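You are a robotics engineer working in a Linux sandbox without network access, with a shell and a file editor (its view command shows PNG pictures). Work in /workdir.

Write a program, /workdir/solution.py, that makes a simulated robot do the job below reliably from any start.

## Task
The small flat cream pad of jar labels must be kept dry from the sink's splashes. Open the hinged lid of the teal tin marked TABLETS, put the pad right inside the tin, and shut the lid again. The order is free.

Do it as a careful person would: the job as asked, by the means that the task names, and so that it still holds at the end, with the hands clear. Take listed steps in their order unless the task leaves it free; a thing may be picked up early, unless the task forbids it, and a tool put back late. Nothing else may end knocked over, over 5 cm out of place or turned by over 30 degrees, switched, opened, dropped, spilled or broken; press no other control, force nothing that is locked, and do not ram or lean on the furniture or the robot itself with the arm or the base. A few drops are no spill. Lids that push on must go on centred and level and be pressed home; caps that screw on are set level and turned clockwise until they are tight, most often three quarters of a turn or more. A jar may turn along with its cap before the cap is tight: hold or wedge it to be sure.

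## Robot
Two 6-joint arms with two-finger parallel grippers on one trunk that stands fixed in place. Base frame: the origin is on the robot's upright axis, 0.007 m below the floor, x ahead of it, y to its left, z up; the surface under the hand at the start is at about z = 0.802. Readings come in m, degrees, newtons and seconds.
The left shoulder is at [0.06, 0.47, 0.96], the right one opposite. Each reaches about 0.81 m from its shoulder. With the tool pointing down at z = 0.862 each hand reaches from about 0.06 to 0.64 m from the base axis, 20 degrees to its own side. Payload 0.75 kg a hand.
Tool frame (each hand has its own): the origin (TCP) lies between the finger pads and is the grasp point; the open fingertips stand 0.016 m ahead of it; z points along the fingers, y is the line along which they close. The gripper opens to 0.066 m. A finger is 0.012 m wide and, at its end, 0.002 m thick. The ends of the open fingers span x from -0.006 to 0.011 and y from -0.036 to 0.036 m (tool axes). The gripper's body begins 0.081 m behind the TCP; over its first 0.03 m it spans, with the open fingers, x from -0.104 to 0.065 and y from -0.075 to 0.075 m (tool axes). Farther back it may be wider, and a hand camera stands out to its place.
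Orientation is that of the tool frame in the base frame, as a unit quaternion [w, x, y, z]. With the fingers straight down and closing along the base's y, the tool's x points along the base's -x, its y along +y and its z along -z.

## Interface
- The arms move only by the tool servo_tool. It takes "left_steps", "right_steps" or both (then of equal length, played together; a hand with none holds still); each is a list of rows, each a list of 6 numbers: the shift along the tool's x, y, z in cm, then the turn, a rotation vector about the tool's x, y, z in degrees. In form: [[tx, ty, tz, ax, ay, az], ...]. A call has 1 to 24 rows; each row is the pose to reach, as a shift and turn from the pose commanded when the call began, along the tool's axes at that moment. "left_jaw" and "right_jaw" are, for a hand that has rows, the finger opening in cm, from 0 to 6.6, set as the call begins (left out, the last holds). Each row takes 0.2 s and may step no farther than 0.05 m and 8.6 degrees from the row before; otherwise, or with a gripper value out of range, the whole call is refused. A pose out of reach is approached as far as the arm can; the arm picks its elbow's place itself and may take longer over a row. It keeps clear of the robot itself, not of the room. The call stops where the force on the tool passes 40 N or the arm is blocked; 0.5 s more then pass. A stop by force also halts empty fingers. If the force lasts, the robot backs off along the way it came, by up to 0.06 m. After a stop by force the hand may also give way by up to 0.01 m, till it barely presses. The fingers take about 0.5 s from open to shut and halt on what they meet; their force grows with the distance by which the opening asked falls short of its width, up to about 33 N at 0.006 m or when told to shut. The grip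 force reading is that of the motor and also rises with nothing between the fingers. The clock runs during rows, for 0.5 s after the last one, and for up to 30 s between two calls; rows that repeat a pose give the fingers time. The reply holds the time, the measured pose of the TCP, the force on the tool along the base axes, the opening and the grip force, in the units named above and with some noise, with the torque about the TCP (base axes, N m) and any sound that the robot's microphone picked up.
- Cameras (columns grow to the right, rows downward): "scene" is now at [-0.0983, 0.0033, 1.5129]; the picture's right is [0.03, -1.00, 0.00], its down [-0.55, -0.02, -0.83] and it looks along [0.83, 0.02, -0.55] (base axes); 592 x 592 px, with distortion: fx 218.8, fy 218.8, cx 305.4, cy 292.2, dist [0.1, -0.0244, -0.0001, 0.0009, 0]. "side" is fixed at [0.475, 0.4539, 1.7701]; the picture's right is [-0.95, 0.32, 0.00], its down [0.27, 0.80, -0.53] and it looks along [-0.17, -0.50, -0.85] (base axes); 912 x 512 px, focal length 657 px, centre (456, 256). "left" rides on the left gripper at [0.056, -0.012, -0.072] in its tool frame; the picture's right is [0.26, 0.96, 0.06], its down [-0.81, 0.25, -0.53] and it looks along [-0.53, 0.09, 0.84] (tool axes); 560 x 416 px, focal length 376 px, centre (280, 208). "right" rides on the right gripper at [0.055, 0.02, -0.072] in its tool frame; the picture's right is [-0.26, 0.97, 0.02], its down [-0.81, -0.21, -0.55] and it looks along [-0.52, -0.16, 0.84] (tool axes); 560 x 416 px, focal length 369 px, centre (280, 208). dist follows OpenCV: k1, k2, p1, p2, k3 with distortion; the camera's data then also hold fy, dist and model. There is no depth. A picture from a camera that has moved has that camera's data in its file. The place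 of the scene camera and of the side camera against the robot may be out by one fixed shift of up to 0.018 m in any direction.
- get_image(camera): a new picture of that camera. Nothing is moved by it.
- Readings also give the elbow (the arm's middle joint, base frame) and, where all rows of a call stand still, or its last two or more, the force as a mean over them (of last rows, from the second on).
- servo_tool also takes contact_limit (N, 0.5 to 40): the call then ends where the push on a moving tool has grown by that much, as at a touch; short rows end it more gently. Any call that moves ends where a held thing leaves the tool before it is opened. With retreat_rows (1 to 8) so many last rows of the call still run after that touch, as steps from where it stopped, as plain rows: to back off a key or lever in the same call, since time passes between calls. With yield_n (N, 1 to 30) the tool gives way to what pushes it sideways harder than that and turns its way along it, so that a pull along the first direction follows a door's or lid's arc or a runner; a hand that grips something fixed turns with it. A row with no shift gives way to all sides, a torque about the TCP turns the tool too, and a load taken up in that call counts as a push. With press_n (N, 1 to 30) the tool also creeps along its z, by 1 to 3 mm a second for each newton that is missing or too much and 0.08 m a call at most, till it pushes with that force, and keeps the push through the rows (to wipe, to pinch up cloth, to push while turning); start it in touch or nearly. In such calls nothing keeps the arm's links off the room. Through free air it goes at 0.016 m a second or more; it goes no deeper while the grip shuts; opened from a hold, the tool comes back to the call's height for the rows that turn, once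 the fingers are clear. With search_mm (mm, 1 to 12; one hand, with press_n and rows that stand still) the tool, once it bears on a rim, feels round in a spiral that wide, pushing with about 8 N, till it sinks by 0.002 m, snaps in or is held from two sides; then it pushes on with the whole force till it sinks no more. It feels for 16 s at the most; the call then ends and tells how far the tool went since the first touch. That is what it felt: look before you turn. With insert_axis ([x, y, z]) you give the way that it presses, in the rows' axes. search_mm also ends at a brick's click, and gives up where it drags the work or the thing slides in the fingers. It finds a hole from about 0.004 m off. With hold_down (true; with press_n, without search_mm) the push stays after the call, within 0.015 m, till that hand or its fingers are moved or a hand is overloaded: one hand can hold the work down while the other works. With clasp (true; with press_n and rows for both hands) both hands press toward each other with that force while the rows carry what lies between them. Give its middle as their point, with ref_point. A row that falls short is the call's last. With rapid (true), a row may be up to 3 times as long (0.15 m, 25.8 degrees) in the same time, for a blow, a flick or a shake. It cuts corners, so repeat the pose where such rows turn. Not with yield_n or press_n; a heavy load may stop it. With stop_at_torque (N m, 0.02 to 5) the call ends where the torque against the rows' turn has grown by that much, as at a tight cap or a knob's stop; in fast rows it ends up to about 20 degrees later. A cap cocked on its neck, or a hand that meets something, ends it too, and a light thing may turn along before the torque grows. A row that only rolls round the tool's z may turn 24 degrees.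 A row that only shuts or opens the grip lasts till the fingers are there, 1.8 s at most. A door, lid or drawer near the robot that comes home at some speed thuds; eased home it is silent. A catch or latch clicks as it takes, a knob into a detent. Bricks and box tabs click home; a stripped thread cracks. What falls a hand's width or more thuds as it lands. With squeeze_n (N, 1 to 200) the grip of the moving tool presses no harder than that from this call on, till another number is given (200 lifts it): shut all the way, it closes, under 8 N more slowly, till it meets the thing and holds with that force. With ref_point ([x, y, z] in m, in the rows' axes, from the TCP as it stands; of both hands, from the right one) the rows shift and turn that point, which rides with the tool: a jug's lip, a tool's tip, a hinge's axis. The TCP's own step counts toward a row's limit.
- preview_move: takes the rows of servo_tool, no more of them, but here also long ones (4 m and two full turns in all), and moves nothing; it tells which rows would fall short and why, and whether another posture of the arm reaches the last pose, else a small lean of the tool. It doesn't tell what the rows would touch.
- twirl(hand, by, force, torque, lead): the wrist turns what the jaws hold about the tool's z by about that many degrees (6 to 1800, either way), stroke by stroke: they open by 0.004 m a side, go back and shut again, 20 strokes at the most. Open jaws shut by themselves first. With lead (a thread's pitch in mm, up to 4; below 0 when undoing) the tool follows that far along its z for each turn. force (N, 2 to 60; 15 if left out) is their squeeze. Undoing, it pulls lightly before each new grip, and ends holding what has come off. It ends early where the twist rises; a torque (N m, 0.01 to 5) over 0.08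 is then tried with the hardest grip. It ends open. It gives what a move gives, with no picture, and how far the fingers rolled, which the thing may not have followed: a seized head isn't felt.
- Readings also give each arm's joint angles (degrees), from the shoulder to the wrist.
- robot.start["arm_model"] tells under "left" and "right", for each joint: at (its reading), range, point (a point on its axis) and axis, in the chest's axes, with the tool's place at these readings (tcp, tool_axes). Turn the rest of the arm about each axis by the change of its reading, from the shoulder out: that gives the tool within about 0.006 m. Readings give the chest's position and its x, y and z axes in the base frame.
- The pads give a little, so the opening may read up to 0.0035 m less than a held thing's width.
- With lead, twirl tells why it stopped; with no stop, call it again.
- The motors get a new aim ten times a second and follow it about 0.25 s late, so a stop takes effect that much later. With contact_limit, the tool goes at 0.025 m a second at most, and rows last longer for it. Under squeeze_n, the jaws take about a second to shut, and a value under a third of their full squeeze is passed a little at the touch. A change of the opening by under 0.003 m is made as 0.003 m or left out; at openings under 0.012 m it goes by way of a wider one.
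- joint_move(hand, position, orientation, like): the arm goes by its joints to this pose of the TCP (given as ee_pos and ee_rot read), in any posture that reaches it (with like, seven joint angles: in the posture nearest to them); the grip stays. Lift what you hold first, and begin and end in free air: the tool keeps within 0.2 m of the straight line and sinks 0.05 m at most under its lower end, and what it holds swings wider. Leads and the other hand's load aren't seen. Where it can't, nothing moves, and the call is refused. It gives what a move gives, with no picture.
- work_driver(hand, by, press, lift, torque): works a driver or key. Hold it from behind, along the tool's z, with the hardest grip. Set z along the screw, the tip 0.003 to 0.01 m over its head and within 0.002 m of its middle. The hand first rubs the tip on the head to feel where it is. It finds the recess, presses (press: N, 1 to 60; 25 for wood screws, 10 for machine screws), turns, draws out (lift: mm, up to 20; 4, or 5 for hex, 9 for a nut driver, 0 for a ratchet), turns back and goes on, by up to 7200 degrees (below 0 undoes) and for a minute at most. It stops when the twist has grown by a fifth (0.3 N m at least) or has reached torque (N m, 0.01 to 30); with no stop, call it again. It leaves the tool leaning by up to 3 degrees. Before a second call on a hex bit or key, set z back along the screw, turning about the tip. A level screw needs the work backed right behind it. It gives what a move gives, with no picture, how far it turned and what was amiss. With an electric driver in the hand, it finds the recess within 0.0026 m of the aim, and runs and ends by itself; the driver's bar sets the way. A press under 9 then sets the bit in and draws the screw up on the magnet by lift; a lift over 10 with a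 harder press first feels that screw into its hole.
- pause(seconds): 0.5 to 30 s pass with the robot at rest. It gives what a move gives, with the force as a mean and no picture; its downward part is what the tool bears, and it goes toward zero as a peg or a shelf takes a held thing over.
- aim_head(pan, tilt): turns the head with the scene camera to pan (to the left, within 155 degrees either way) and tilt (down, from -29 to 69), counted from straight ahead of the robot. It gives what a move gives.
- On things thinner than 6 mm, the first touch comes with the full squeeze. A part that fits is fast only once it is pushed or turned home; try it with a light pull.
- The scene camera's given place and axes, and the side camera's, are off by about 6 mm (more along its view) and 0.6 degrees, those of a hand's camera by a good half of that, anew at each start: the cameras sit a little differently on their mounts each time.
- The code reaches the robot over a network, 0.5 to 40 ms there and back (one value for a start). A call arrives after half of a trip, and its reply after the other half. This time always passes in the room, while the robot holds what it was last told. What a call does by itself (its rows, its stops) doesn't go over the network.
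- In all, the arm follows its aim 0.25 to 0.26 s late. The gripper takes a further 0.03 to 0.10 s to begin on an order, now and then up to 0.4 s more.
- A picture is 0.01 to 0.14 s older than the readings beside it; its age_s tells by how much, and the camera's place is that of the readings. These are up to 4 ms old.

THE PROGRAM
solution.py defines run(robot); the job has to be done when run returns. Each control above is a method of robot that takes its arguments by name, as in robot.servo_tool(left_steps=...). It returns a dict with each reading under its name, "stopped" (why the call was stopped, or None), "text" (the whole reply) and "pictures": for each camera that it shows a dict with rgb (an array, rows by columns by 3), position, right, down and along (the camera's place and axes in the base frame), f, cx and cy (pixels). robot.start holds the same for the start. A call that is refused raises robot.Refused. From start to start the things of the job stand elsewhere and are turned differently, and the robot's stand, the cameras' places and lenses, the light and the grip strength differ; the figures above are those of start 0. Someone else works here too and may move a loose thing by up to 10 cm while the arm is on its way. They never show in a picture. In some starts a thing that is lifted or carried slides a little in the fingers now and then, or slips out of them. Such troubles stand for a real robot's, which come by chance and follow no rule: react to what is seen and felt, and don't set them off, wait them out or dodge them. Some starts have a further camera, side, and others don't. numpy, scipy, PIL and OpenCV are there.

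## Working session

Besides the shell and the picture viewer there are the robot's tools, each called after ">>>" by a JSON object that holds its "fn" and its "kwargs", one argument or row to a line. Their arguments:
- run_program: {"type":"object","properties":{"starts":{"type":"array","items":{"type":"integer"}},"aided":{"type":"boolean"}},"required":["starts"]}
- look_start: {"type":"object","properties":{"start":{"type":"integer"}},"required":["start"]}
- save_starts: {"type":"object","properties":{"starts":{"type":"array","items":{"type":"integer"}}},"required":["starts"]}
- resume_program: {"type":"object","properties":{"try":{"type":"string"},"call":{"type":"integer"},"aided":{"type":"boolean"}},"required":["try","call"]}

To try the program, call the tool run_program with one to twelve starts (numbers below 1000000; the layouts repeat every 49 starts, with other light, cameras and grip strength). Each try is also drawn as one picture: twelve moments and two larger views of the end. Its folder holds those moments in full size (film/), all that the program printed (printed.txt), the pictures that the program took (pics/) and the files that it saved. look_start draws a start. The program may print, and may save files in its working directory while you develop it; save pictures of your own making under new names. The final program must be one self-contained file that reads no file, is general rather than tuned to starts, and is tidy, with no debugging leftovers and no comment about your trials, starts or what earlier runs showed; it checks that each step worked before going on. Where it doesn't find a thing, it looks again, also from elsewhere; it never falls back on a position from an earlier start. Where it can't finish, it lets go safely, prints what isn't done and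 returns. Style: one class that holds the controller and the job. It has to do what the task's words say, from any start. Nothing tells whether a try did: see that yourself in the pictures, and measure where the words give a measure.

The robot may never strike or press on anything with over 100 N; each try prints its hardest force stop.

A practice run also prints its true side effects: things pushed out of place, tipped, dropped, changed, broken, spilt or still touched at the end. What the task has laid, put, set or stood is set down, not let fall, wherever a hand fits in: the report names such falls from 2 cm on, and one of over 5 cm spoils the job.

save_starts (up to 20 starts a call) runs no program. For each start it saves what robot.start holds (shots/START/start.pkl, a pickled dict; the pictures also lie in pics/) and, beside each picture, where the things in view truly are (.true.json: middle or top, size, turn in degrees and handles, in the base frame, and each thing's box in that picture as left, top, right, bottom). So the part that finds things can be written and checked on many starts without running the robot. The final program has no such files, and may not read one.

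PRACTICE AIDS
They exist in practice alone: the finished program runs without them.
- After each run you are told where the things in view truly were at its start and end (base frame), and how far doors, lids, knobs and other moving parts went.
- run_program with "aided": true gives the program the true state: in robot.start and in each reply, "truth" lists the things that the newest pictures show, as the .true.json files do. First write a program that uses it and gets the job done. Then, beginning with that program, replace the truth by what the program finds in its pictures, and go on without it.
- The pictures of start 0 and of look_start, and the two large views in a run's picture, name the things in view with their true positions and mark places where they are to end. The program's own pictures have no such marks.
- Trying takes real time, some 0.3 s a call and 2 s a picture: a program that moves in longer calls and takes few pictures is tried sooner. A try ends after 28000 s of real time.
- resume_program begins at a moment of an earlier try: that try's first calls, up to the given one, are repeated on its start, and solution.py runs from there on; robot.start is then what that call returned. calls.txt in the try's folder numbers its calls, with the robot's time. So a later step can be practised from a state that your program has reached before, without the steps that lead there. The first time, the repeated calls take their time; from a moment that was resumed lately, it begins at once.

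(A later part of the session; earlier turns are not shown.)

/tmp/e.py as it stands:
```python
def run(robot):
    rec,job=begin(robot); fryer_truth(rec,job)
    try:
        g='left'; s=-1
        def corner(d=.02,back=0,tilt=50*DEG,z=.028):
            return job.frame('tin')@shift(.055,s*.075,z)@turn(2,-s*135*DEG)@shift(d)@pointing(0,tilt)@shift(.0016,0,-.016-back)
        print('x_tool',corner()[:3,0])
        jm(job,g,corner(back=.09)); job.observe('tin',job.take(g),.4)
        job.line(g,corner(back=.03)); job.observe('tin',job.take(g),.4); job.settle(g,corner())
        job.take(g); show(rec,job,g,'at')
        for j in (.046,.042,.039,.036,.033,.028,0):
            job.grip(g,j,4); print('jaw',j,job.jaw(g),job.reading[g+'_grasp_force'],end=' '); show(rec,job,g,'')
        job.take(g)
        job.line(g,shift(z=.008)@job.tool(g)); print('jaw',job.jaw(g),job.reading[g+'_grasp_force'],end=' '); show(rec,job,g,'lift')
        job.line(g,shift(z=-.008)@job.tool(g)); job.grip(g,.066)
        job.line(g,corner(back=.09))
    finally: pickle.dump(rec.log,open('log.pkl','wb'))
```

```bash
cd /workdir && ls && wc -l src/* tools/* e.py && cat mk.sh off.sh && cat src/a_head.py
```

```text
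e.py
mk.sh
off.sh
pics
runs
shots
solution.py
src
start0
tools
v
  225 src/a_head.py
  143 src/b_arm.py
  212 src/c_vision.py
   51 src/d_plan.py
   36 src/e_lid.py
   69 tools/base.py
    8 tools/calls.py
   16 tools/data.py
   46 tools/dev.py
   26 tools/expbase.py
   17 tools/mont.py
   29 tools/off1.py
   13 tools/offbase.py
   13 tools/summ.py
   12 tools/summ2.py
   11 tools/tile.py
    9 tools/truth.py
   79 tools/vis.py
   23 e.py
 1038 total
#!/bin/sh
cd /workdir && cat src/[a-z]_*.py tools/dev.py tools/expbase.py e.py > solution.py
#!/bin/sh
cd /workdir && cat src/[a-z]_*.py tools/dev.py tools/expbase.py tools/offbase.py $1 > /tmp/t_$$.py && shift && OMP_NUM_THREADS=1 OPENBLAS_NUM_THREADS=1 python3 /tmp/t_$$.py "$@"
"""Open the TABLETS tin, lay the pad of jar labels in it and shut the lid.

Lengths are in metres and angles in radians. Frames are 4 x 4 matrices in the
base frame; the helpers work on whole arrays of them.
"""
import cv2
import numpy as np
from scipy.spatial.transform import Rotation

DEG = np.pi / 180
HANDS = ("left", "right")
SIDE = {"left": 1, "right": -1}
OTHER = {"left": "right", "right": "left"}
UP = np.array([0.0, 0.0, 1.0])

UPPER_ARM, FOREARM, HAND_LENGTH, ARM_CRANK = 0.30594, 0.3, 0.1998, 11.31 * DEG
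JOINT_LOW = np.array([-100, -60, 36, -168, 15, -168]) * DEG
JOINT_HIGH = np.array([100, 78, 160, 168, 122, 168]) * DEG
JOINT_DRIFT = np.array([0.6, 0.7, 0.8, 1.2, 1.2, 1.5]) * DEG
JAW_OPEN, FINGERTIP = 0.066, 0.016

TIN_DEPTH, TIN_WIDTH, TIN_HEIGHT = 0.110, 0.150, 0.050
HINGE = (-0.057, 0.0, 0.051)
LID_EDGE, TAB_END, TAB_WIDTH, LID_THICKNESS = 0.113, 0.126, 0.030, 0.005
PAD_SIZE = np.array([0.080, 0.055, 0.006])
PRY_DEPTH, PRY_LEVER = 0.028, 20 * DEG
# The bounds of the counter, the sink, the tap, the fryer and its handles, from between its dials.
ROOM = [((-0.6, -2, -1), (1, 1, 0)),
        ((-0.36, -2, 0), (0.3, -0.255, 0.03)),
        ((-0.04, -0.86, 0), (0.3, -0.47, 0.5)),
        ((-0.022, -0.185, 0), (0.28, 0.185, 0.305)),
        ((-0.087, -0.101, 0.04), (0, -0.074, 0.14)),
        ((-0.087, 0.074, 0.04), (0, 0.101, 0.14))]

# Places in the vector of estimates: joint offsets, camera mounts, the counter's
# height, the tin (x, y, yaw), its lid's angle, the pad and the fryer (x, y, yaw).
OFFSETS = {"left": slice(0, 6), "right": slice(6, 12)}
MOUNT = {"left": slice(12, 18), "right": slice(18, 24), "scene": slice(24, 30)}
COUNTER, LID = 30, 31
PLACE = {"tin": slice(32, 35), "pad": slice(35, 38), "fryer": slice(38, 41)}
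UNKNOWNS = 41


def turn(axis, angle):
    """Frames turned about the x, y or z axis (0, 1, 2)."""
    angle = np.asarray(angle, float)
    i, j = (axis + 1) % 3, (axis + 2) % 3
    frame = np.tile(np.eye(4), angle.shape + (1, 1))
    frame[..., i, i] = frame[..., j, j] = np.cos(angle)
    frame[..., j, i], frame[..., i, j] = np.sin(angle), -np.sin(angle)
    return frame


def shift(x=0.0, y=0.0, z=0.0):
    """Frames shifted by x, y and z."""
    offset = np.stack(np.broadcast_arrays(x, y, z), -1)
    frame = np.tile(np.eye(4), offset.shape[:-1] + (1, 1))
    frame[..., :3, 3] = offset
    return frame


def carry(frame, points):
    """Points given in a frame, in that frame's parent."""
    return points @ np.swapaxes(frame[..., :3, :3], -1, -2) + frame[..., None, :3, 3]


def distance(a, b):
    """The shift and the angle between frames."""
    trace = (a[..., :3, :3] * b[..., :3, :3]).sum((-1, -2))
    return (np.linalg.norm(a[..., :3, 3] - b[..., :3, 3], axis=-1),
            np.arccos(np.clip((trace - 1) / 2, -1, 1)))


def pointing(heading, tilt, roll=0.0):
    """A tool that points down, tilted towards a heading and rolled about itself."""
    return turn(2, heading) @ turn(1, np.pi - tilt) @ turn(2, roll)


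def shoulder(hand):
    return np.array([0.06, 0.47 * SIDE[hand], 0.96])


def forearm(hand, q):
    """The frame at the wrist, with z along the forearm."""
    return (shift(*shoulder(hand)) @ turn(2, q[..., 0]) @ turn(1, q[..., 1])
            @ shift(z=UPPER_ARM) @ turn(1, q[..., 2]) @ shift(z=FOREARM))


def forward(hand, q):
    """The tool's frame at these joint angles."""
    return (forearm(hand, q) @ turn(2, q[..., 3]) @ turn(1, q[..., 4])
            @ turn(2, q[..., 5]) @ shift(z=HAND_LENGTH))


def inverse(hand, tool):
    """The joint angles for a tool frame; out of reach, the elbow comes out straight."""
    x, y, z = np.moveaxis(tool[..., :3, 3] - tool[..., :3, 2] * HAND_LENGTH - shoulder(hand), -1, 0)
    cosine = (x * x + y * y + z * z - UPPER_ARM ** 2 - FOREARM ** 2) / (2 * UPPER_ARM * FOREARM)
    elbow = np.arccos(np.clip(cosine, -1, 1))
    lean = (np.arctan2(np.hypot(x, y), z)
            - np.arctan2(FOREARM * np.sin(elbow), UPPER_ARM + FOREARM * np.cos(elbow)))
    waist = np.arctan2(y, x)
    m = turn(1, -lean - elbow) @ turn(2, -waist) @ tool
    return np.stack([waist, lean, elbow, np.arctan2(m[..., 1, 2], m[..., 0, 2]),
                     np.arccos(np.clip(m[..., 2, 2], -1, 1)),
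                     np.arctan2(m[..., 2, 1], -m[..., 2, 0])], -1)


def subdivide(hand, path, step, angle):
    """A joint path with rows added, so that the tool's steps keep within the limits."""
    rows = [path[0]]
    for a, b in zip(path, path[1:]):
        fine = forward(hand, np.linspace(a, b, 13))
        moved, turned = distance(fine[:-1], fine[1:])
        count = 12 * max(moved.max() / step, turned.max() / angle, np.abs(b - a).max() / 18 / angle)
        rows.extend(np.linspace(a, b, int(count) + 2)[1:])
    return np.array(rows)


def slab(x0, x1, y, levels, radius=0.0):
    """The corners of a rounded block; levels are pairs of a height and an inset."""
    angle = np.linspace(0, np.pi / 2, 4 if radius > 0.003 else 2)
    return np.array([[cx + sx * (radius - inset) * np.cos(a),
                      sy * (y - radius + (radius - inset) * np.sin(a)), z]
                     for z, inset in levels for cx, sx in ((x0 + radius, -1), (x1 - radius, 1))
                     for sy in (-1, 1) for a in (angle if radius else [0])])


BODY_CORNERS = slab(-TIN_DEPTH / 2, TIN_DEPTH / 2, TIN_WIDTH / 2,
                    [(0, 0.002), (0.002, 0), (TIN_HEIGHT, 0)], 0.007)
LID_CORNERS = slab(0.001, LID_EDGE, TIN_WIDTH / 2 + 0.001,
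                   [(-0.0005, 0.0015), (0.001, 0), (0.0038, 0), (0.0053, 0.0015)], 0.002)
TAB_CORNERS = slab(LID_EDGE - 0.001, TAB_END, TAB_WIDTH / 2, [(0.001, 0), (LID_THICKNESS, 0)])
PAD_CORNERS = slab(-PAD_SIZE[0] / 2, PAD_SIZE[0] / 2, PAD_SIZE[1] / 2, [(0, 0), (PAD_SIZE[2], 0)])
# A finger's cross-sections at its tip, in its middle and at its root; y counts from its pad.
FINGER = np.array([[[-1.6, 0.4, 16], [-1.5, 1.0, 16], [8.4, 2.0, 16], [8.4, 0.5, 16]],
                   [[-14.5, 3.9, -20], [-12, 17, -20], [15.5, 17.8, -20], [18.5, 2.7, -20]],
                   [[-31, 6, -66], [-28, 29, -66], [28, 29, -66], [31, 6, -66]]]) / 1000


def fingers(jaw, sections=3):
    """The corners of both fingers in the tool's frame."""
    corners = FINGER[:sections].reshape(-1, 3) + [0, jaw / 2, 0]
    return [corners, corners * [1, -1, 1]]


def tip_first(tool, jaw, direction):
    """Tools shifted so that the fingertips' foremost corner in a direction lies at the origin."""
    corners = carry(tool, np.vstack(fingers(jaw, 1)))
    foremost = np.take_along_axis(corners, (corners @ direction).argmax(-1)[..., None, None], -2)
    return shift(*np.moveaxis(-foremost[..., 0, :], -1, 0)) @ tool


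def grid(xs, ys, zs, radius):
    """Balls (x, y, z, radius) on a grid given in millimetres."""
    return np.array([[x, y, z, radius] for x in xs for y in ys for z in zs]) / 1000


def finger_balls():
    """Points all over one finger, closer together towards its tip."""
    heights = np.array([16, 13, 10, 6, 2, -3, -9, -16, -24, -33, -43, -54, -66]) / 1000
    corners = np.array([[[np.interp(z, FINGER[::-1, 0, 2], FINGER[::-1, corner, axis])
                          for axis in range(3)] for corner in range(4)] for z in heights])
    middles = (corners + np.roll(corners, 1, 1))[:, 1::2] / 2
    points = np.concatenate([corners, middles], 1).reshape(-1, 3)
    return np.c_[points, 0.06 * (0.006 - points[:, 2]).clip(0)]


FINGER_BALLS = finger_balls()
HAND_BALLS = np.vstack([
    grid((-17, 5, 27), (-67, -45, -22, 0, 22, 45, 67), (-89, -112), 15),
    grid((-96, -76, -56, -38), (-14, 14), (-94, -114, -134), 15),
    grid((-60, -30), (0,), (-150,), 26),
    grid((54,), (-14, 20), (-78, -96), 21),
    grid((0,), (0,), (-135, -165, -200), 44)])
FOREARM_BALLS = grid((0,), (0,), range(-40, -301, -40), 42)


def arm_balls(hand, q, jaw):
    """The centres and radii of balls that cover the fingers, the hand and the forearm."""
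    finger = FINGER_BALLS + [0, jaw / 2, 0, 0]
    balls = np.vstack([finger, finger * [1, -1, 1, 1], HAND_BALLS])
    return (np.concatenate([carry(forward(hand, q), balls[:, :3]),
                            carry(forearm(hand, q), FOREARM_BALLS[:, :3])], -2),
            np.r_[balls[:, 3], FOREARM_BALLS[:, 3]])


def block(frame, low, high):
    """A box with these bounds in a frame, as its own frame and half its size."""
    low, high = np.array(low), np.array(high)
    return frame @ shift(*(low + high) / 2), (high - low) / 2


def gap(points, box):
    """The distance of points from a box, negative inside it."""
    frame, half = box
    outside = np.abs((points - frame[..., None, :3, 3]) @ frame[..., :3, :3]) - half
    x, y, z = np.moveaxis(outside, -1, 0)
    deepest = np.maximum(np.maximum(x, y), z)
    return np.sqrt(x.clip(0) ** 2 + y.clip(0) ** 2 + z.clip(0) ** 2) + np.minimum(deepest, 0)


def apart(balls, others):
    """The least distance between two sets of balls, from every other one of them."""
    (a, radii), (b, other_radii) = ((np.float32(c[..., ::2, :]), r[::2]) for c, r in (balls, others))
    squares = (a ** 2).sum(-1)[..., None] + (b ** 2).sum(-1) - 2 * a @ b.T
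    return ((np.sqrt(squares.clip(0)) - np.float32(other_radii)).min(-1) - radii).min(-1)


def ease(q):
    """How far joint angles are within their limits."""
    return np.minimum(q - JOINT_LOW, JOINT_HIGH - q).min(-1)


def sample(image, pixels):
    """An image's values at fractional pixels; NaN outside it."""
    grid = pixels.reshape(len(pixels), -1, 2).astype(np.float32)
    values = cv2.remap(image, grid, None, cv2.INTER_LINEAR, borderValue=(np.nan,) * 4)
    return values.reshape(pixels.shape[:-1] + image.shape[2:])


class Trouble(Exception):
    """A step didn't work."""
```

```bash
cd /workdir && cat src/b_arm.py src/c_vision.py
```

```text
class LabelsIntoTin:
    """The arms' controller, the estimate of the scene and the job."""

    def __init__(self, robot):
        self.robot = robot
        self.reading = robot.start
        self.random = np.random.default_rng(0)
        self.known = set()
        self.held = None

        self.x = np.zeros(UNKNOWNS)
        spread = np.full(UNKNOWNS, 0.01)
        for hand in HANDS:
            spread[OFFSETS[hand]] = np.array([1.2, 1.2, 1.5, 2, 2, 3.5]) * DEG
            spread[MOUNT[hand]] = [0.004] * 3 + [0.35 * DEG] * 3
        spread[MOUNT["scene"]] = [0.008] * 3 + [0.6 * DEG] * 3
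        self.x[COUNTER] = 0.91
        self.P = np.diag(spread ** 2)

        self.bracket = {hand: np.linalg.inv(self.read_tool(hand))
                        @ self.camera_frame(robot.start["pictures"][hand]) for hand in HANDS}
        self.lead = {hand: np.zeros(6) for hand in HANDS}
        self.friction = {hand: np.ones(6) for hand in HANDS}
        self.friction_doubt = {hand: np.tile(np.diag([DEG ** 2, 0.1]), (6, 1, 1)) for hand in HANDS}
        self.command = {hand: self.read_joints(hand) - self.dead_band(self.read_joints(hand))[0]
                        for hand in HANDS}

    # ---------------------------------------------------------------- arms

    def read_tool(self, hand):
        """The tool's frame as the motors read it."""
        angles = np.delete(self.reading[f"{hand}_joint angles"], 2) * DEG
        angles[[0, 3, 5]] *= -SIDE[hand]
        tool = forward(hand, angles + [0, ARM_CRANK, -ARM_CRANK, 0, 0, 0])
        tool[:3, 3] = self.reading[f"{hand}_ee_pos"]
        return tool

    def read_joints(self, hand):
        return inverse(hand, self.read_tool(hand))

    def joints(self, hand):
        """Where the joints truly are, as far as the cameras have shown."""
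        return self.read_joints(hand) + self.x[OFFSETS[hand]]

    def tool(self, hand):
        return forward(hand, self.joints(hand))

    def jaw(self, hand):
        return self.reading[f"{hand}_gripper_width"]

    @staticmethod
    def dead_band(q):
        """How far each joint sags off its command, and half the play that friction leaves it."""
        reach = UPPER_ARM * np.sin(q[1]) + FOREARM * np.sin(q[1] + q[2])
        return (np.array([0, 4.8 * (reach - 0.22), 0, 0, 0, 0]) * DEG,
                np.array([0.15, 0.2 + 2.1 * reach, 0.45, 0.3, 0.12, 0.12]) * DEG)

    def learn_friction(self, hand, travel):
        """Correct each joint's believed command and friction by where a free move ended."""
        q = self.read_joints(hand)
        sag, play = self.dead_band(q)
        lag = play * self.lead[hand]
        surprise = q - (self.command[hand] + sag - self.friction[hand] * lag)
        change = np.zeros((6, 2))
        for j, doubt in enumerate(self.friction_doubt[hand]):
            doubt[0, 0] += DEG ** 2 * (0.002 + min(travel, 0.5))
            slope = np.array([1, -lag[j]])
            noise = 0.07 * DEG + 2 * play[j] * (abs(self.lead[hand][j]) < 1)
            gain = doubt @ slope / (slope @ doubt @ slope + noise ** 2)
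            change[j] = gain * surprise[j]
            doubt -= np.outer(gain, slope @ doubt)
        self.command[hand] = self.command[hand] + change[:, 0]
        self.friction[hand] = np.clip(self.friction[hand] + change[:, 1], 0.3, 2)

    def lose_command(self, hand):
        """After the robot has changed its command by itself, take the measured pose for it."""
        self.command[hand] = self.read_joints(hand)
        self.lead[hand] = np.zeros(6)
        self.friction_doubt[hand][:, 0, 0] += (3 * DEG) ** 2

    def drive(self, hand, goals, step=0.035, free=True, **options):
        """Move through true joint angles, leading friction. False if the move was stopped."""
        start = self.joints(hand)
        path = subdivide(hand, [start, *goals], step, min(6 * DEG, 250 * DEG * step))
        path -= self.x[OFFSETS[hand]]
        commands = [self.command[hand]]
        for before, q in zip(path, path[1:]):
            self.lead[hand] = np.clip(self.lead[hand] + (q - before) / (0.04 * DEG), -1, 1)
            sag, play = self.dead_band(q)
            commands.append(q - sag + self.friction[hand] * play * self.lead[hand])
        done = self.send(hand, subdivide(hand, commands, 0.048, 8.3 * DEG)[1:], **options)

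        moved, turned = distance(forward(hand, start), self.tool(hand))
        travel = moved + 0.2 * turned
        self.loosen(OFFSETS[hand], JOINT_DRIFT * np.sqrt(min(travel + 0.01, 0.5)))
        if done and free:
            self.learn_friction(hand, travel)
        return done

    def send(self, hand, commands, jaw=None, **options):
        """Play joint commands as rows of servo_tool."""
        if jaw is not None:
            options[f"{hand}_jaw"] = round(100 * jaw, 2)
        for first in range(0, len(commands), 24):
            chunk = commands[first:first + 24]
            steps = np.linalg.inv(forward(hand, self.command[hand])) @ forward(hand, chunk)
            rows = np.c_[100 * steps[:, :3, 3],
                         Rotation.from_matrix(steps[:, :3, :3]).as_rotvec(degrees=True)]
            self.reading = self.robot.servo_tool(**{f"{hand}_steps": rows.tolist()}, **options)
            self.command[hand] = chunk[-1]
            if self.reading["stopped"]:
                self.lose_command(hand)
                return False
        return True

    def grip(self, hand, jaw, rows=3, **options):
        """Set the fingers' opening with the arm at rest."""
        self.send(hand, np.tile(self.command[hand], (rows, 1)), jaw=jaw, **options)

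    def press(self, hand, direction, force, rows=10, **options):
        """Push in a direction of the base frame with a force."""
        axis = direction @ forward(hand, self.command[hand])[:3, :3]
        self.send(hand, np.tile(self.command[hand], (rows, 1)), press_n=force,
                  insert_axis=axis.tolist(), **options)
        self.lose_command(hand)

    def line(self, hand, goal, step=0.01, **options):
        """Move the tool straight to a frame."""
        start = self.tool(hand)
        count = int(distance(start, goal)[0] / 0.02) + 1
        ends = inverse(hand, np.array([start, goal]))
        tools = forward(hand, np.linspace(*ends, count + 1)[1:])
        tools[:, :3, 3] = np.linspace(start[:3, 3], goal[:3, 3], count + 1)[1:]
        return self.drive(hand, inverse(hand, tools), step, **options)

    def settle(self, hand, goal, tolerance=0.001):
        """Correct the tool's pose until it is on the goal; gives the distance left."""
        for _ in range(4):
            moved, turned = distance(self.tool(hand), goal)
            if moved < tolerance and turned < 10 * tolerance or not self.line(hand, goal):
                break
        return distance(self.tool(hand), goal)[0]

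    # ---------------------------------------------------------------- seeing

    @staticmethod
    def camera_frame(picture):
        frame = np.eye(4)
        frame[:3] = np.transpose([picture[key] for key in ("right", "down", "along", "position")])
        return frame

    def take(self, camera):
        """A new picture, with the state of the hand that took it."""
        view = dict(self.robot.get_image(camera=camera)["pictures"][camera], camera=camera)
        if camera in HANDS:
            view.update(joints=self.read_joints(camera), jaw=self.jaw(camera))
        return view

    def view_tool(self, view, x):
        return forward(view["camera"], view["joints"] + x[OFFSETS[view["camera"]]])

    def eye(self, view, x):
        """The true frame of the camera."""
        camera = view["camera"]
        error = shift(*x[MOUNT[camera]][:3])
        error[:3, :3] = Rotation.from_rotvec(x[MOUNT[camera]][3:]).as_matrix()
        if camera in HANDS:
            return self.view_tool(view, x) @ self.bracket[camera] @ error
        return self.camera_frame(view) @ error

    def project(self, view, x, points):
        """The pixels of points, and their depths."""
        local = carry(np.linalg.inv(self.eye(view, x)), points)
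        depth = np.maximum(local[:, 2:], 0.005)
        plane = local[:, :2] / depth
        if view.get("dist") is not None:
            k1, k2 = view["dist"][:2]
            r2 = np.minimum((plane ** 2).sum(1, keepdims=True), 3)
            plane = plane * (1 + k1 * r2 + k2 * r2 ** 2)
        focal = [view["f"], view.get("fy") or view["f"]]
        return plane * focal + [view["cx"], view["cy"]], depth[:, 0]

    def frame(self, thing, x=None):
        """The frame of a thing that stands on the counter."""
        x = self.x if x is None else x
        px, py, yaw = x[PLACE[thing]]
        return shift(px, py, x[COUNTER]) @ turn(2, yaw)

    def lid_frame(self, angle, x=None):
        return self.frame("tin", x) @ shift(*HINGE) @ turn(1, -np.asarray(angle))

    def parts(self, thing, view, x):
        """The corners of each convex part of a thing."""
        if thing == "fingers":
            return [carry(self.view_tool(view, x), part) for part in fingers(view["jaw"], 2)]
        if thing == "pad":
            return [carry(self.frame("pad", x), PAD_CORNERS)]
        lid = self.lid_frame(x[LID], x)
        return [carry(self.frame("tin", x), BODY_CORNERS), carry(lid, LID_CORNERS),
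                carry(lid, TAB_CORNERS)]

    def hidden(self, thing, view):
        """The pixels where something else stands before the thing."""
        mask = np.zeros(view["rgb"].shape[:2], np.uint8)
        covers = []
        if view["camera"] in HANDS and thing != "fingers":
            covers += [carry(self.view_tool(view, self.x), part) for part in fingers(view["jaw"])]
        for corners in covers:
            pixels = self.project(view, self.x, corners)[0].clip(-4000, 4000)
            cv2.fillConvexPoly(mask, cv2.convexHull(pixels.astype(np.int32)), 1)
        return cv2.dilate(mask, np.ones((11, 11))) > 0

    @staticmethod
    def likeness(thing, rgb):
        """An image that steps down by about one where the thing ends."""
        red, green, blue = np.moveaxis(cv2.GaussianBlur(rgb.astype(np.float32), (0, 0), 0.7), -1, 0)
        if thing == "tin":
            cyan = 0.6 * green + 0.4 * blue
            return np.clip((cyan - red) / (cyan + red + 25), -0.04, 0.2) / 0.1
        if thing == "pad":
            return np.log(red + green + 60) / 0.5
        return -np.log(red + green + blue + 30) / 0.5

    def outline(self, thing, view, x):
        """Points on the thing's outline: weights of its corners, pixels and outward normals."""
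        parts = self.parts(thing, view, x)
        pixels, depth = self.project(view, x, np.vstack(parts))
        first = np.cumsum([0] + [len(part) for part in parts])
        hulls = [a + cv2.convexHull(pixels[a:b].astype(np.float32), returnPoints=False).ravel()
                 for a, b in zip(first, first[1:])]
        spacing = 4 if view["camera"] in HANDS else 1.5
        weights, points, normals = [np.zeros((0, len(pixels)))], [np.zeros((0, 2))], [np.zeros((0, 2))]
        for hull in hulls[:2]:
            for a, b in zip(hull, np.roll(hull, -1)):
                edge = pixels[b] - pixels[a]
                count = int(min(np.hypot(*edge) / spacing, 80))
                root = thing == "fingers" and min(a % 8, b % 8) >= 4
                if count < 1 or root or min(depth[a], depth[b]) < 0.01:
                    continue
                along = (np.arange(count) + 0.5) / count
                point = pixels[a] + along[:, None] * edge
                normal = np.array([edge[1], -edge[0]]) / np.hypot(*edge)
                keep = np.ones(count, bool)
                for other in hulls:
                    if other is not hull:
                        polygon = pixels[other].astype(np.float32)
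                        keep &= [cv2.pointPolygonTest(polygon, tuple(p), True) < -0.3 * spacing
                                 for p in point + 0.5 * spacing * normal]
                weight = np.zeros((count, len(pixels)))
                weight[:, b] = along * depth[a] / (along * depth[a] + (1 - along) * depth[b])
                weight[:, a] = 1 - weight[:, b]
                weights.append(weight[keep])
                points.append(point[keep])
                normals.append(np.tile(normal, (keep.sum(), 1)))
        return np.vstack(weights), np.vstack(points), np.vstack(normals)

    def slopes(self, thing, view, x, weights):
        """How the outline's pixels move with each unknown."""
        def pixels(state):
            return self.project(view, state, weights @ np.vstack(self.parts(thing, view, state)))[0]

        camera = view["camera"]
        used = np.r_[MOUNT[camera], OFFSETS.get(camera, slice(0, 0)), COUNTER, LID,
                     PLACE.get(thing, slice(0, 0))]
        slopes, points = np.zeros((len(weights), 2, UNKNOWNS)), pixels(x)
        for i in used:
            slopes[:, :, i] = (pixels(x + 1e-5 * np.eye(UNKNOWNS)[i]) - points) / 1e-5
        return slopes

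    def coarse_match(self, likeness, points, normals, slopes, doubt):
        """The likely change of the unknowns that lays the outline best on the picture."""
        values, vectors = np.linalg.eigh(doubt)
        root = vectors * np.sqrt(values.clip(0))
        _, sizes, modes = np.linalg.svd((slopes @ root).reshape(-1, UNKNOWNS), full_matrices=False)
        basis = root @ modes[:7].T
        motion = slopes @ basis
        blur = np.clip(sizes[0] / np.sqrt(len(points)) / 4, 0.8, 9)
        best = np.zeros((1, basis.shape[1]))
        for spread in (1.4, 0.5, 0.25, 0.12):
            smooth = cv2.GaussianBlur(likeness, (0, 0), blur / 2)
            trials = best[self.random.integers(len(best), size=2000)]
            trials[20:] += spread * self.random.normal(size=trials[20:].shape)
            moved = points + np.einsum("nak,tk->tna", motion, trials)
            steps = sample(smooth, moved - blur * normals) - sample(smooth, moved + blur * normals)
            score = np.nan_to_num(steps).clip(-1, 1).mean(1) - 0.002 * (trials ** 2).sum(1)
            best = trials[np.argsort(-score)[:6]]
            blur = max(0.8, 0.6 * blur)
        return basis @ best[0]

    @staticmethod
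    def edges(colour, likeness, points, normals, reach):
        """The way along each normal to the thing's edge, and how clear that edge is."""
        way = np.arange(-reach - 3, reach + 3.1, 0.5)
        across = normals[:, None, None, ::-1] * [1, -1] * np.array([[-1], [0], [1]])
        grid = points[:, None, None] + way[:, None, None] * normals[:, None, None] + across
        colours, likes = sample(colour, grid).mean(2), sample(likeness, grid).mean(2)
        contrast = np.nan_to_num(np.linalg.norm(colours[:, 8:-4] - colours[:, 4:-8], axis=-1))
        score = contrast * np.nan_to_num(likes[:, :-12] - likes[:, 12:]).clip(0, 1)
        rows, peak = np.arange(len(points)), score[:, 1:-1].argmax(1) + 1
        a, b, c = (contrast[rows, peak + k] for k in (-1, 0, 1))
        fraction = np.clip(0.5 * (a - c) / np.minimum(a - 2 * b + c, -1e-6), -1, 1)
        strength = score[rows, peak]
        return way[6:-6][peak] + 0.5 * fraction, np.minimum(strength / 20, 1) * (strength > 3)

    def match(self, thing, view, prior, doubt):
        """Fit the thing's outline to a picture: the share that fits, the estimate and its doubt."""
        likeness = self.likeness(thing, view["rgb"])
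        likeness[self.hidden(thing, view)] = np.nan
        colour = view["rgb"].astype(np.float32)
        if thing == "fingers":
            colour = 16 * np.sqrt(colour + 4)
        x, information = prior.copy(), np.linalg.inv(doubt)
        fine = view["camera"] in HANDS
        for reach in (0, 8, 5, 3, 3) if fine else (0, 2, 2, 1.5):
            weights, points, normals = self.outline(thing, view, x)
            seen = np.isfinite(sample(likeness, points)) if len(points) else np.zeros(0, bool)
            if seen.sum() < 16:
                return 0.0, prior, doubt
            weights, points, normals = weights[seen], points[seen], normals[seen]
            slopes = self.slopes(thing, view, x, weights)
            if not reach:
                few = slice(None, None, len(points) // 80 + 1)
                x += self.coarse_match(likeness, points[few], normals[few], slopes[few], doubt)
                continue
            gaps, clarity = self.edges(colour, likeness, points, normals, reach)
            slope = np.einsum("na,nak->nk", normals, slopes)
            scale, change = max(0.75, reach / 4), np.zeros(UNKNOWNS)
            for _ in range(5):
                miss = (gaps - slope @ change) / scale
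                weight = 0.15 * clarity / (1 + miss ** 2) / scale ** 2
                total = information + slope.T @ (weight[:, None] * slope)
                change = np.linalg.solve(total, slope.T @ (weight * gaps) - information @ (x - prior))
            x += change
        self.dbg = (thing, view, x, points, points + gaps[:, None] * normals, miss, clarity)  # DEV
        return np.mean((np.abs(miss) < 1.6) & (clarity > 0)), x, np.linalg.inv(total)

    def observe(self, thing, view, needed=0.6):
        """Take over the fit of a thing if enough of its outline is there."""
        share, x, doubt = self.match(thing, view, self.x, self.P)
        self.note('observe', thing, view["camera"], share, x)  # DEV
        if share >= needed:
            self.x, self.P = x, doubt
        return share >= needed

    def forget(self, index, spread):
        """Drop what is known of some unknowns beyond the given spread."""
        index = np.r_[index]
        self.P[index] = self.P[:, index] = 0
        self.P[index, index] = np.square(spread)

    def loosen(self, index, spread):
        """Allow for a change of some unknowns."""
        index = np.r_[index]
        self.P[index, index] += np.square(spread)
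```

```bash
cd /workdir && cat src/d_plan.py src/e_lid.py tools/dev.py tools/expbase.py tools/offbase.py e.py
```

```text
    # ---------------------------------------------------------------- planning

    def room(self):
        """The counter, the sink, the space left to the tap, and the fryer with its two handles."""
        return [block(self.frame("fryer"), low, high) for low, high in ROOM]

    def tin_body(self):
        half = np.array([TIN_DEPTH, TIN_WIDTH]) / 2
        return block(self.frame("tin"), (*-half, 0), (*half, TIN_HEIGHT))

    def tin_lid(self, angle):
        """The lid and its tab at an angle."""
        lid, half = self.lid_frame(angle), TIN_WIDTH / 2 + 0.001
        return [block(lid, (0, -half, -0.0005), (LID_EDGE, half, LID_THICKNESS)),
                block(lid, (LID_EDGE, -TAB_WIDTH / 2, 0.001), (TAB_END, TAB_WIDTH / 2, LID_THICKNESS))]

    @staticmethod
    def clearance(balls, boxes):
        centres, radii = balls
        return np.min([(gap(centres, box) - radii).min(-1) for box in boxes], 0)

    def margin(self, hand, q, jaw, boxes=(), other=None):
        """How far joint paths (trials by poses) keep from the joints' limits and from all things."""
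        margin = 0.1 * ease(q).min(1) - 0.1 * (np.abs(np.diff(q, axis=1)) > np.pi / 2).any((1, 2))
        other = self.joints(OTHER[hand]) if other is None else other
        usable = margin > 0
        balls = arm_balls(hand, q[usable], jaw)
        free = np.minimum(self.clearance(balls, [*self.room(), *boxes]),
                          apart(balls, arm_balls(OTHER[hand], other, JAW_OPEN)) - 0.015)
        margin[usable] = np.minimum(margin[usable], free.min(1))
        margin[~usable] -= 0.05
        return margin

    @staticmethod
    def comfort(q):
        """A small bonus for a bent elbow and wrist, where the arm is stiffer and feels better."""
        return 0.005 * (np.minimum(q[..., 2] - 75 * DEG, 0) + 2 * np.minimum(q[..., 4] - 30 * DEG, 0)).min(1)

    def best(self, rate, low, high, count=1500):
        """Search a range of parameters for the best rated ones."""
        low, high = np.array(low, float), np.array(high, float)
        trials = self.random.uniform(low, high, (count, len(low)))
        for spread in (0.15, 0.08, 0.05, 0.03, 0.015, None):
            scores = rate(trials)
            order = np.argsort(-scores)[:12]
            if spread is None:
                return scores[order[0]], trials[order[0]]
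            children = np.repeat(trials[order], 20, 0)
            children += spread * (high - low) * self.random.normal(size=children.shape)
            trials = np.vstack([trials[order], children.clip(low, high)])


    # ---------------------------------------------------------------- the lid

    def prying(self, p, lever=0.0, out=0.0, back=0.0, up=0.0):
        """Tools whose lower finger lies under the tab's side, with its tip on the front wall."""
        side, flip, slope, swing = np.moveaxis(p, -1, 0)
        side, flip = np.copysign(1, side), np.copysign(1, flip)
        ramp = (self.frame("tin") @ shift(TIN_DEPTH / 2 + out, side * TAB_WIDTH / 2, HINGE[2] + up)
                @ pointing(-side * np.pi / 2, np.pi / 2 - slope))
        corner = np.where(side * flip > 0, FINGER[0, 0, 0], FINGER[0, 2, 0])
        return (ramp @ shift(z=PRY_DEPTH - back) @ turn(1, lever) @ turn(0, side * swing)
                @ turn(2, flip * np.pi / 2) @ shift(-corner, flip * JAW_OPEN / 2, -FINGERTIP))

    def plan_pry(self, hand):
        def rate(p):
            q = inverse(hand, np.stack([self.prying(p, out=0.01, back=0.05), self.prying(p, up=-0.003),
                                        self.prying(p, PRY_LEVER / 2), self.prying(p, PRY_LEVER, up=0.012)], 1))
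            rubbing = self.clearance(arm_balls(hand, q[:, 1], JAW_OPEN), self.tin_lid(0)[:1])
            return (np.minimum(self.margin(hand, q, JAW_OPEN), 0.008) + self.comfort(q)
                    - np.abs(rubbing - 0.003) - 0.01 * (p[:, 2] - 30 * DEG))

        return self.best(rate, [-1, -1, 25 * DEG, 20 * DEG], [1, 1, 45 * DEG, 38 * DEG], 400)

    def holding(self, p):
        """Tools with their shut fingertips on the lid, next to the hinge."""
        across, heading, tilt, roll = np.moveaxis(p, -1, 0)
        return (self.lid_frame(0) @ shift(0.008, across, LID_THICKNESS)
                @ tip_first(pointing(heading, tilt, roll), 0, -UP))

    def plan_hold(self, hand, other):
        def rate(p):
            q = inverse(hand, shift(z=np.array([0, 0.05])) @ self.holding(p)[:, None])
            margin = self.margin(hand, q, 0, other=other)
            return np.minimum(margin, 0.012) + 2 * self.comfort(q) - 0.1 * np.abs(p[:, 0])

        return self.best(rate, [-0.05, -np.pi, 0, -np.pi], [0.05, np.pi, 1.0, np.pi])


import pickle, time
np.set_printoptions(precision=4, suppress=True, linewidth=170)
class Rec:
    def __init__(s, robot):
        s.r = robot; s.start = robot.start; s.log = [robot.start]; s.Refused = robot.Refused; s.truth = {}; s.see(robot.start)
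    def see(s, r):
        for t in (r.get('truth') or []):
            if isinstance(t, dict): s.truth[t['name']] = t
    def __getattr__(s, name):
        def f(**k):
            r = getattr(s.r, name)(**k); s.see(r); s.log.append(dict(r, _call=(name, k)))
            if r.get('stopped'): print('STOP', len(s.log) - 1, r['stopped'])
            return r
        return f
    def tin(s):
        t = s.truth['tablets tin']; l = s.truth['tablets tin lid']
        return np.array([*t['centre'][:2], np.radians(t['yaw'] - 90), np.radians(l['now']), t['foot_top_z'][0]])
    def pad(s):
        t = s.truth['pad of jar labels']; return np.array([*t['centre'][:2], np.radians(t['yaw'])])
def draw(job):
    thing, view, x, points, found, miss, clarity = job.dbg
    im = (255 * (view['rgb'][:, :, ::-1] / 255.) ** .7).astype('u1').copy()
    for X in job.parts(thing, view, x):
        cv2.polylines(im, [cv2.convexHull((job.project(view, x, X)[0].clip(-4000, 4000) * 16).astype('i4'))], True, (0, 0, 255), 1, cv2.LINE_AA, 4)
    if view['camera'] != 'scene':
        for q, m, c in zip(found, miss, clarity):
            if c > 0: cv2.circle(im, tuple(q.round().astype(int)), 1, (0, 255, 0) if abs(m) < 1.6 else (255, 0, 255), -1)
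    return im
def note(job, what, *a):
    n = len(job.robot.log) - 1
    if what == 'observe':
        thing, cam, share, x = a; d = x - job.x
        s = f'{n} {thing}/{cam} {share:.2f}'
        if thing == 'fingers': s += ' mount %s' % np.round(x[MOUNT[cam]][:3] * 1000, 1)
        else:
            s += ' at %.3f %.3f %.0f z0 %.3f lid %.1f' % (*x[PLACE[thing]][:2], x[PLACE[thing]][2] / DEG, x[COUNTER], x[LID] / DEG)
            if cam in HANDS and share > 0:
                v = job.dbg[1]
                rel = lambda x: (np.linalg.inv(job.view_tool(v, x)) @ job.frame(thing, x))[:3, 3]
                s += ' rel %s dq %s' % (np.round((rel(x) - rel(job.x)) * 1000, 1), np.round(x[OFFSETS[cam]] / DEG, 1))
        print(s)
        if share > 0: cv2.imwrite(f'fit_{n:03d}_{thing}_{cam}.png', draw(job))
    else: print(n, what, *a)
LabelsIntoTin.note = note
def begin(robot):
    rec=Rec(robot); job=LabelsIntoTin(rec)
    for h in HANDS:
        job.observe('fingers',dict(robot.start['pictures'][h],camera=h,joints=job.read_joints(h),jaw=job.jaw(h)),.4)
    for h in HANDS:
        job.line(h,shift(.25,.45*SIDE[h],1.16)@pointing(0,0),.035)
    rec.aim_head(pan=5,tilt=45); v=job.take('scene')
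    t=rec.tin(); job.x[PLACE['tin']]=t[:3]; job.x[LID]=t[3]; job.x[COUNTER]=t[4]; job.forget(np.r_[PLACE['tin'],LID,COUNTER],[.002,.002,.02,.02,.001])
    job.x[PLACE['pad']]=rec.pad(); job.forget(PLACE['pad'],[.002,.002,.02])
    print('truth',t[:2],t[2:4]/DEG,t[4])
    return rec,job
def show(rec,job,h,tag):
    job.take('scene'); t=rec.truth['tablets tin']; r=job.reading
    print(len(rec.log)-1,tag,'tin',t['centre'],t['yaw'],t.get('tilt'),'lid',rec.truth['tablets tin lid']['now'],'F',r[h+'_force'],r.get('sound') or '')
def jm(job,h,T): 
    q=inverse(h,T); print('q',np.round(q/DEG)); return job.drive(h,[q])
def jac(h,q):
    T=forward(h,q); J=[]
    for j in range(6):
        U=forward(h,q+1e-6*np.eye(6)[j]); J.append(np.r_[(U-T)[:3,3],Rotation.from_matrix(U[:3,:3]@T[:3,:3].T).as_rotvec()]/1e-6)
    return np.array(J).T
def fryer_truth(rec,job):
    a,b=(rec.truth.get(n+' fryer dial') for n in ('left','right'))
    if not (a or b): a=dict(centre=[.68,.17])
    a=np.array(a['centre'][:2]) if a else np.array(b['centre'][:2])+[0,.175]; b=np.array(b['centre'][:2]) if b else a-[0,.175]; d=a-b
    job.x[PLACE['fryer']]=[*(a+b)/2,np.arctan2(d[1],d[0])-np.pi/2]
import glob,sys,os
exec(open('/workdir/tools/truth.py').read())
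class Fake:
    Refused=Exception
    def __init__(s,st): s.start=st; s.log=[0]
def from_truth(s):
    st=pickle.load(open(f'/workdir/shots/{s}/start.pkl','rb')); th=truth(s); t=tin_of(th)
    job=LabelsIntoTin(Fake(st))
    job.x[PLACE['tin']]=t[[0,1,3]]; job.x[LID]=t[4]; job.x[COUNTER]=t[2]
    p=th['pad of jar labels']; job.x[PLACE['pad']]=[*p['centre'][:2],np.radians(p['yaw'])]
    class R: truth=th
    fryer_truth(R,job)
    return job
def run(robot):
    rec,job=begin(robot); fryer_truth(rec,job)
    try:
        res=[]
        for h in HANDS:
            sc,p=job.plan_pry(h); q=inverse(h,job.prying(p,PRY_LEVER)); s2,p2=job.plan_hold(OTHER[h],q); res.append((min(sc,s2),h,p,p2))
        sc,h,p,p2=max(res,key=lambda r:r[0]); g=OTHER[h]; print(sc,h,p,p2)
        n=job.frame('tin')[:3,0]; F=job.frame('tin')[:3,:3].T
        pry=lambda *a,**k: job.prying(p,*a,**k)
        hold=lambda up=0: shift(z=up)@job.holding(p2)
        jm(job,g,hold(.07)); job.observe('tin',job.take(g),.35)
        jm(job,h,pry(out=.01,back=.09,up=.03)); job.observe('tin',job.take(h),.35)
        job.line(h,pry(out=.006,back=.04)); job.observe('tin',job.take(h),.35)
        job.line(g,hold(.02)); job.observe('tin',job.take(g),.35); job.grip(g,0); job.line(g,hold(.008))
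        job.press(g,-UP,22,hold_down=True)
        job.settle(h,pry(out=.003,up=-.003),.0015); job.take(h)
        def rep(i,T): print(' pry',(F@(job.tool(h)-T)[:3,3]*1000).round(1),(F@job.reading[h+'_force']).round(0),'hold',(F@job.reading[g+'_force']).round(0),(F@(job.tool(g)-hold())[:3,3]*1000).round(0),job.jaw(h),job.reading[h+'_grasp_force'],[l for l in job.reading['text'].split('\n') if 'sound' in l or 'click' in l],end=' '); job.take('scene'); t=rec.truth['tablets tin']; print(i,t['centre'],t['yaw'],t.get('tilt'),'lid',rec.truth['tablets tin lid']['now'])
        rep('at',pry())
        job.drive(h,inverse(h,np.array([pry(out=-.018,up=-.003)]+[pry(PRY_LEVER*k/5,out=-.018,up=.003) for k in range(7)])),.004,free=False); rep('lever',pry(PRY_LEVER*1.2))
        job.take(h)
        job.line(h,pry(PRY_LEVER,out=0,up=.012),.003,free=False); rep('lift',pry(PRY_LEVER))
        job.line(g,hold(.06)); job.line(h,pry(PRY_LEVER,out=.005)); job.line(h,pry(out=.03,back=.06)); rep('off',pry())
    finally: pickle.dump(rec.log,open('log.pkl','wb'))
```

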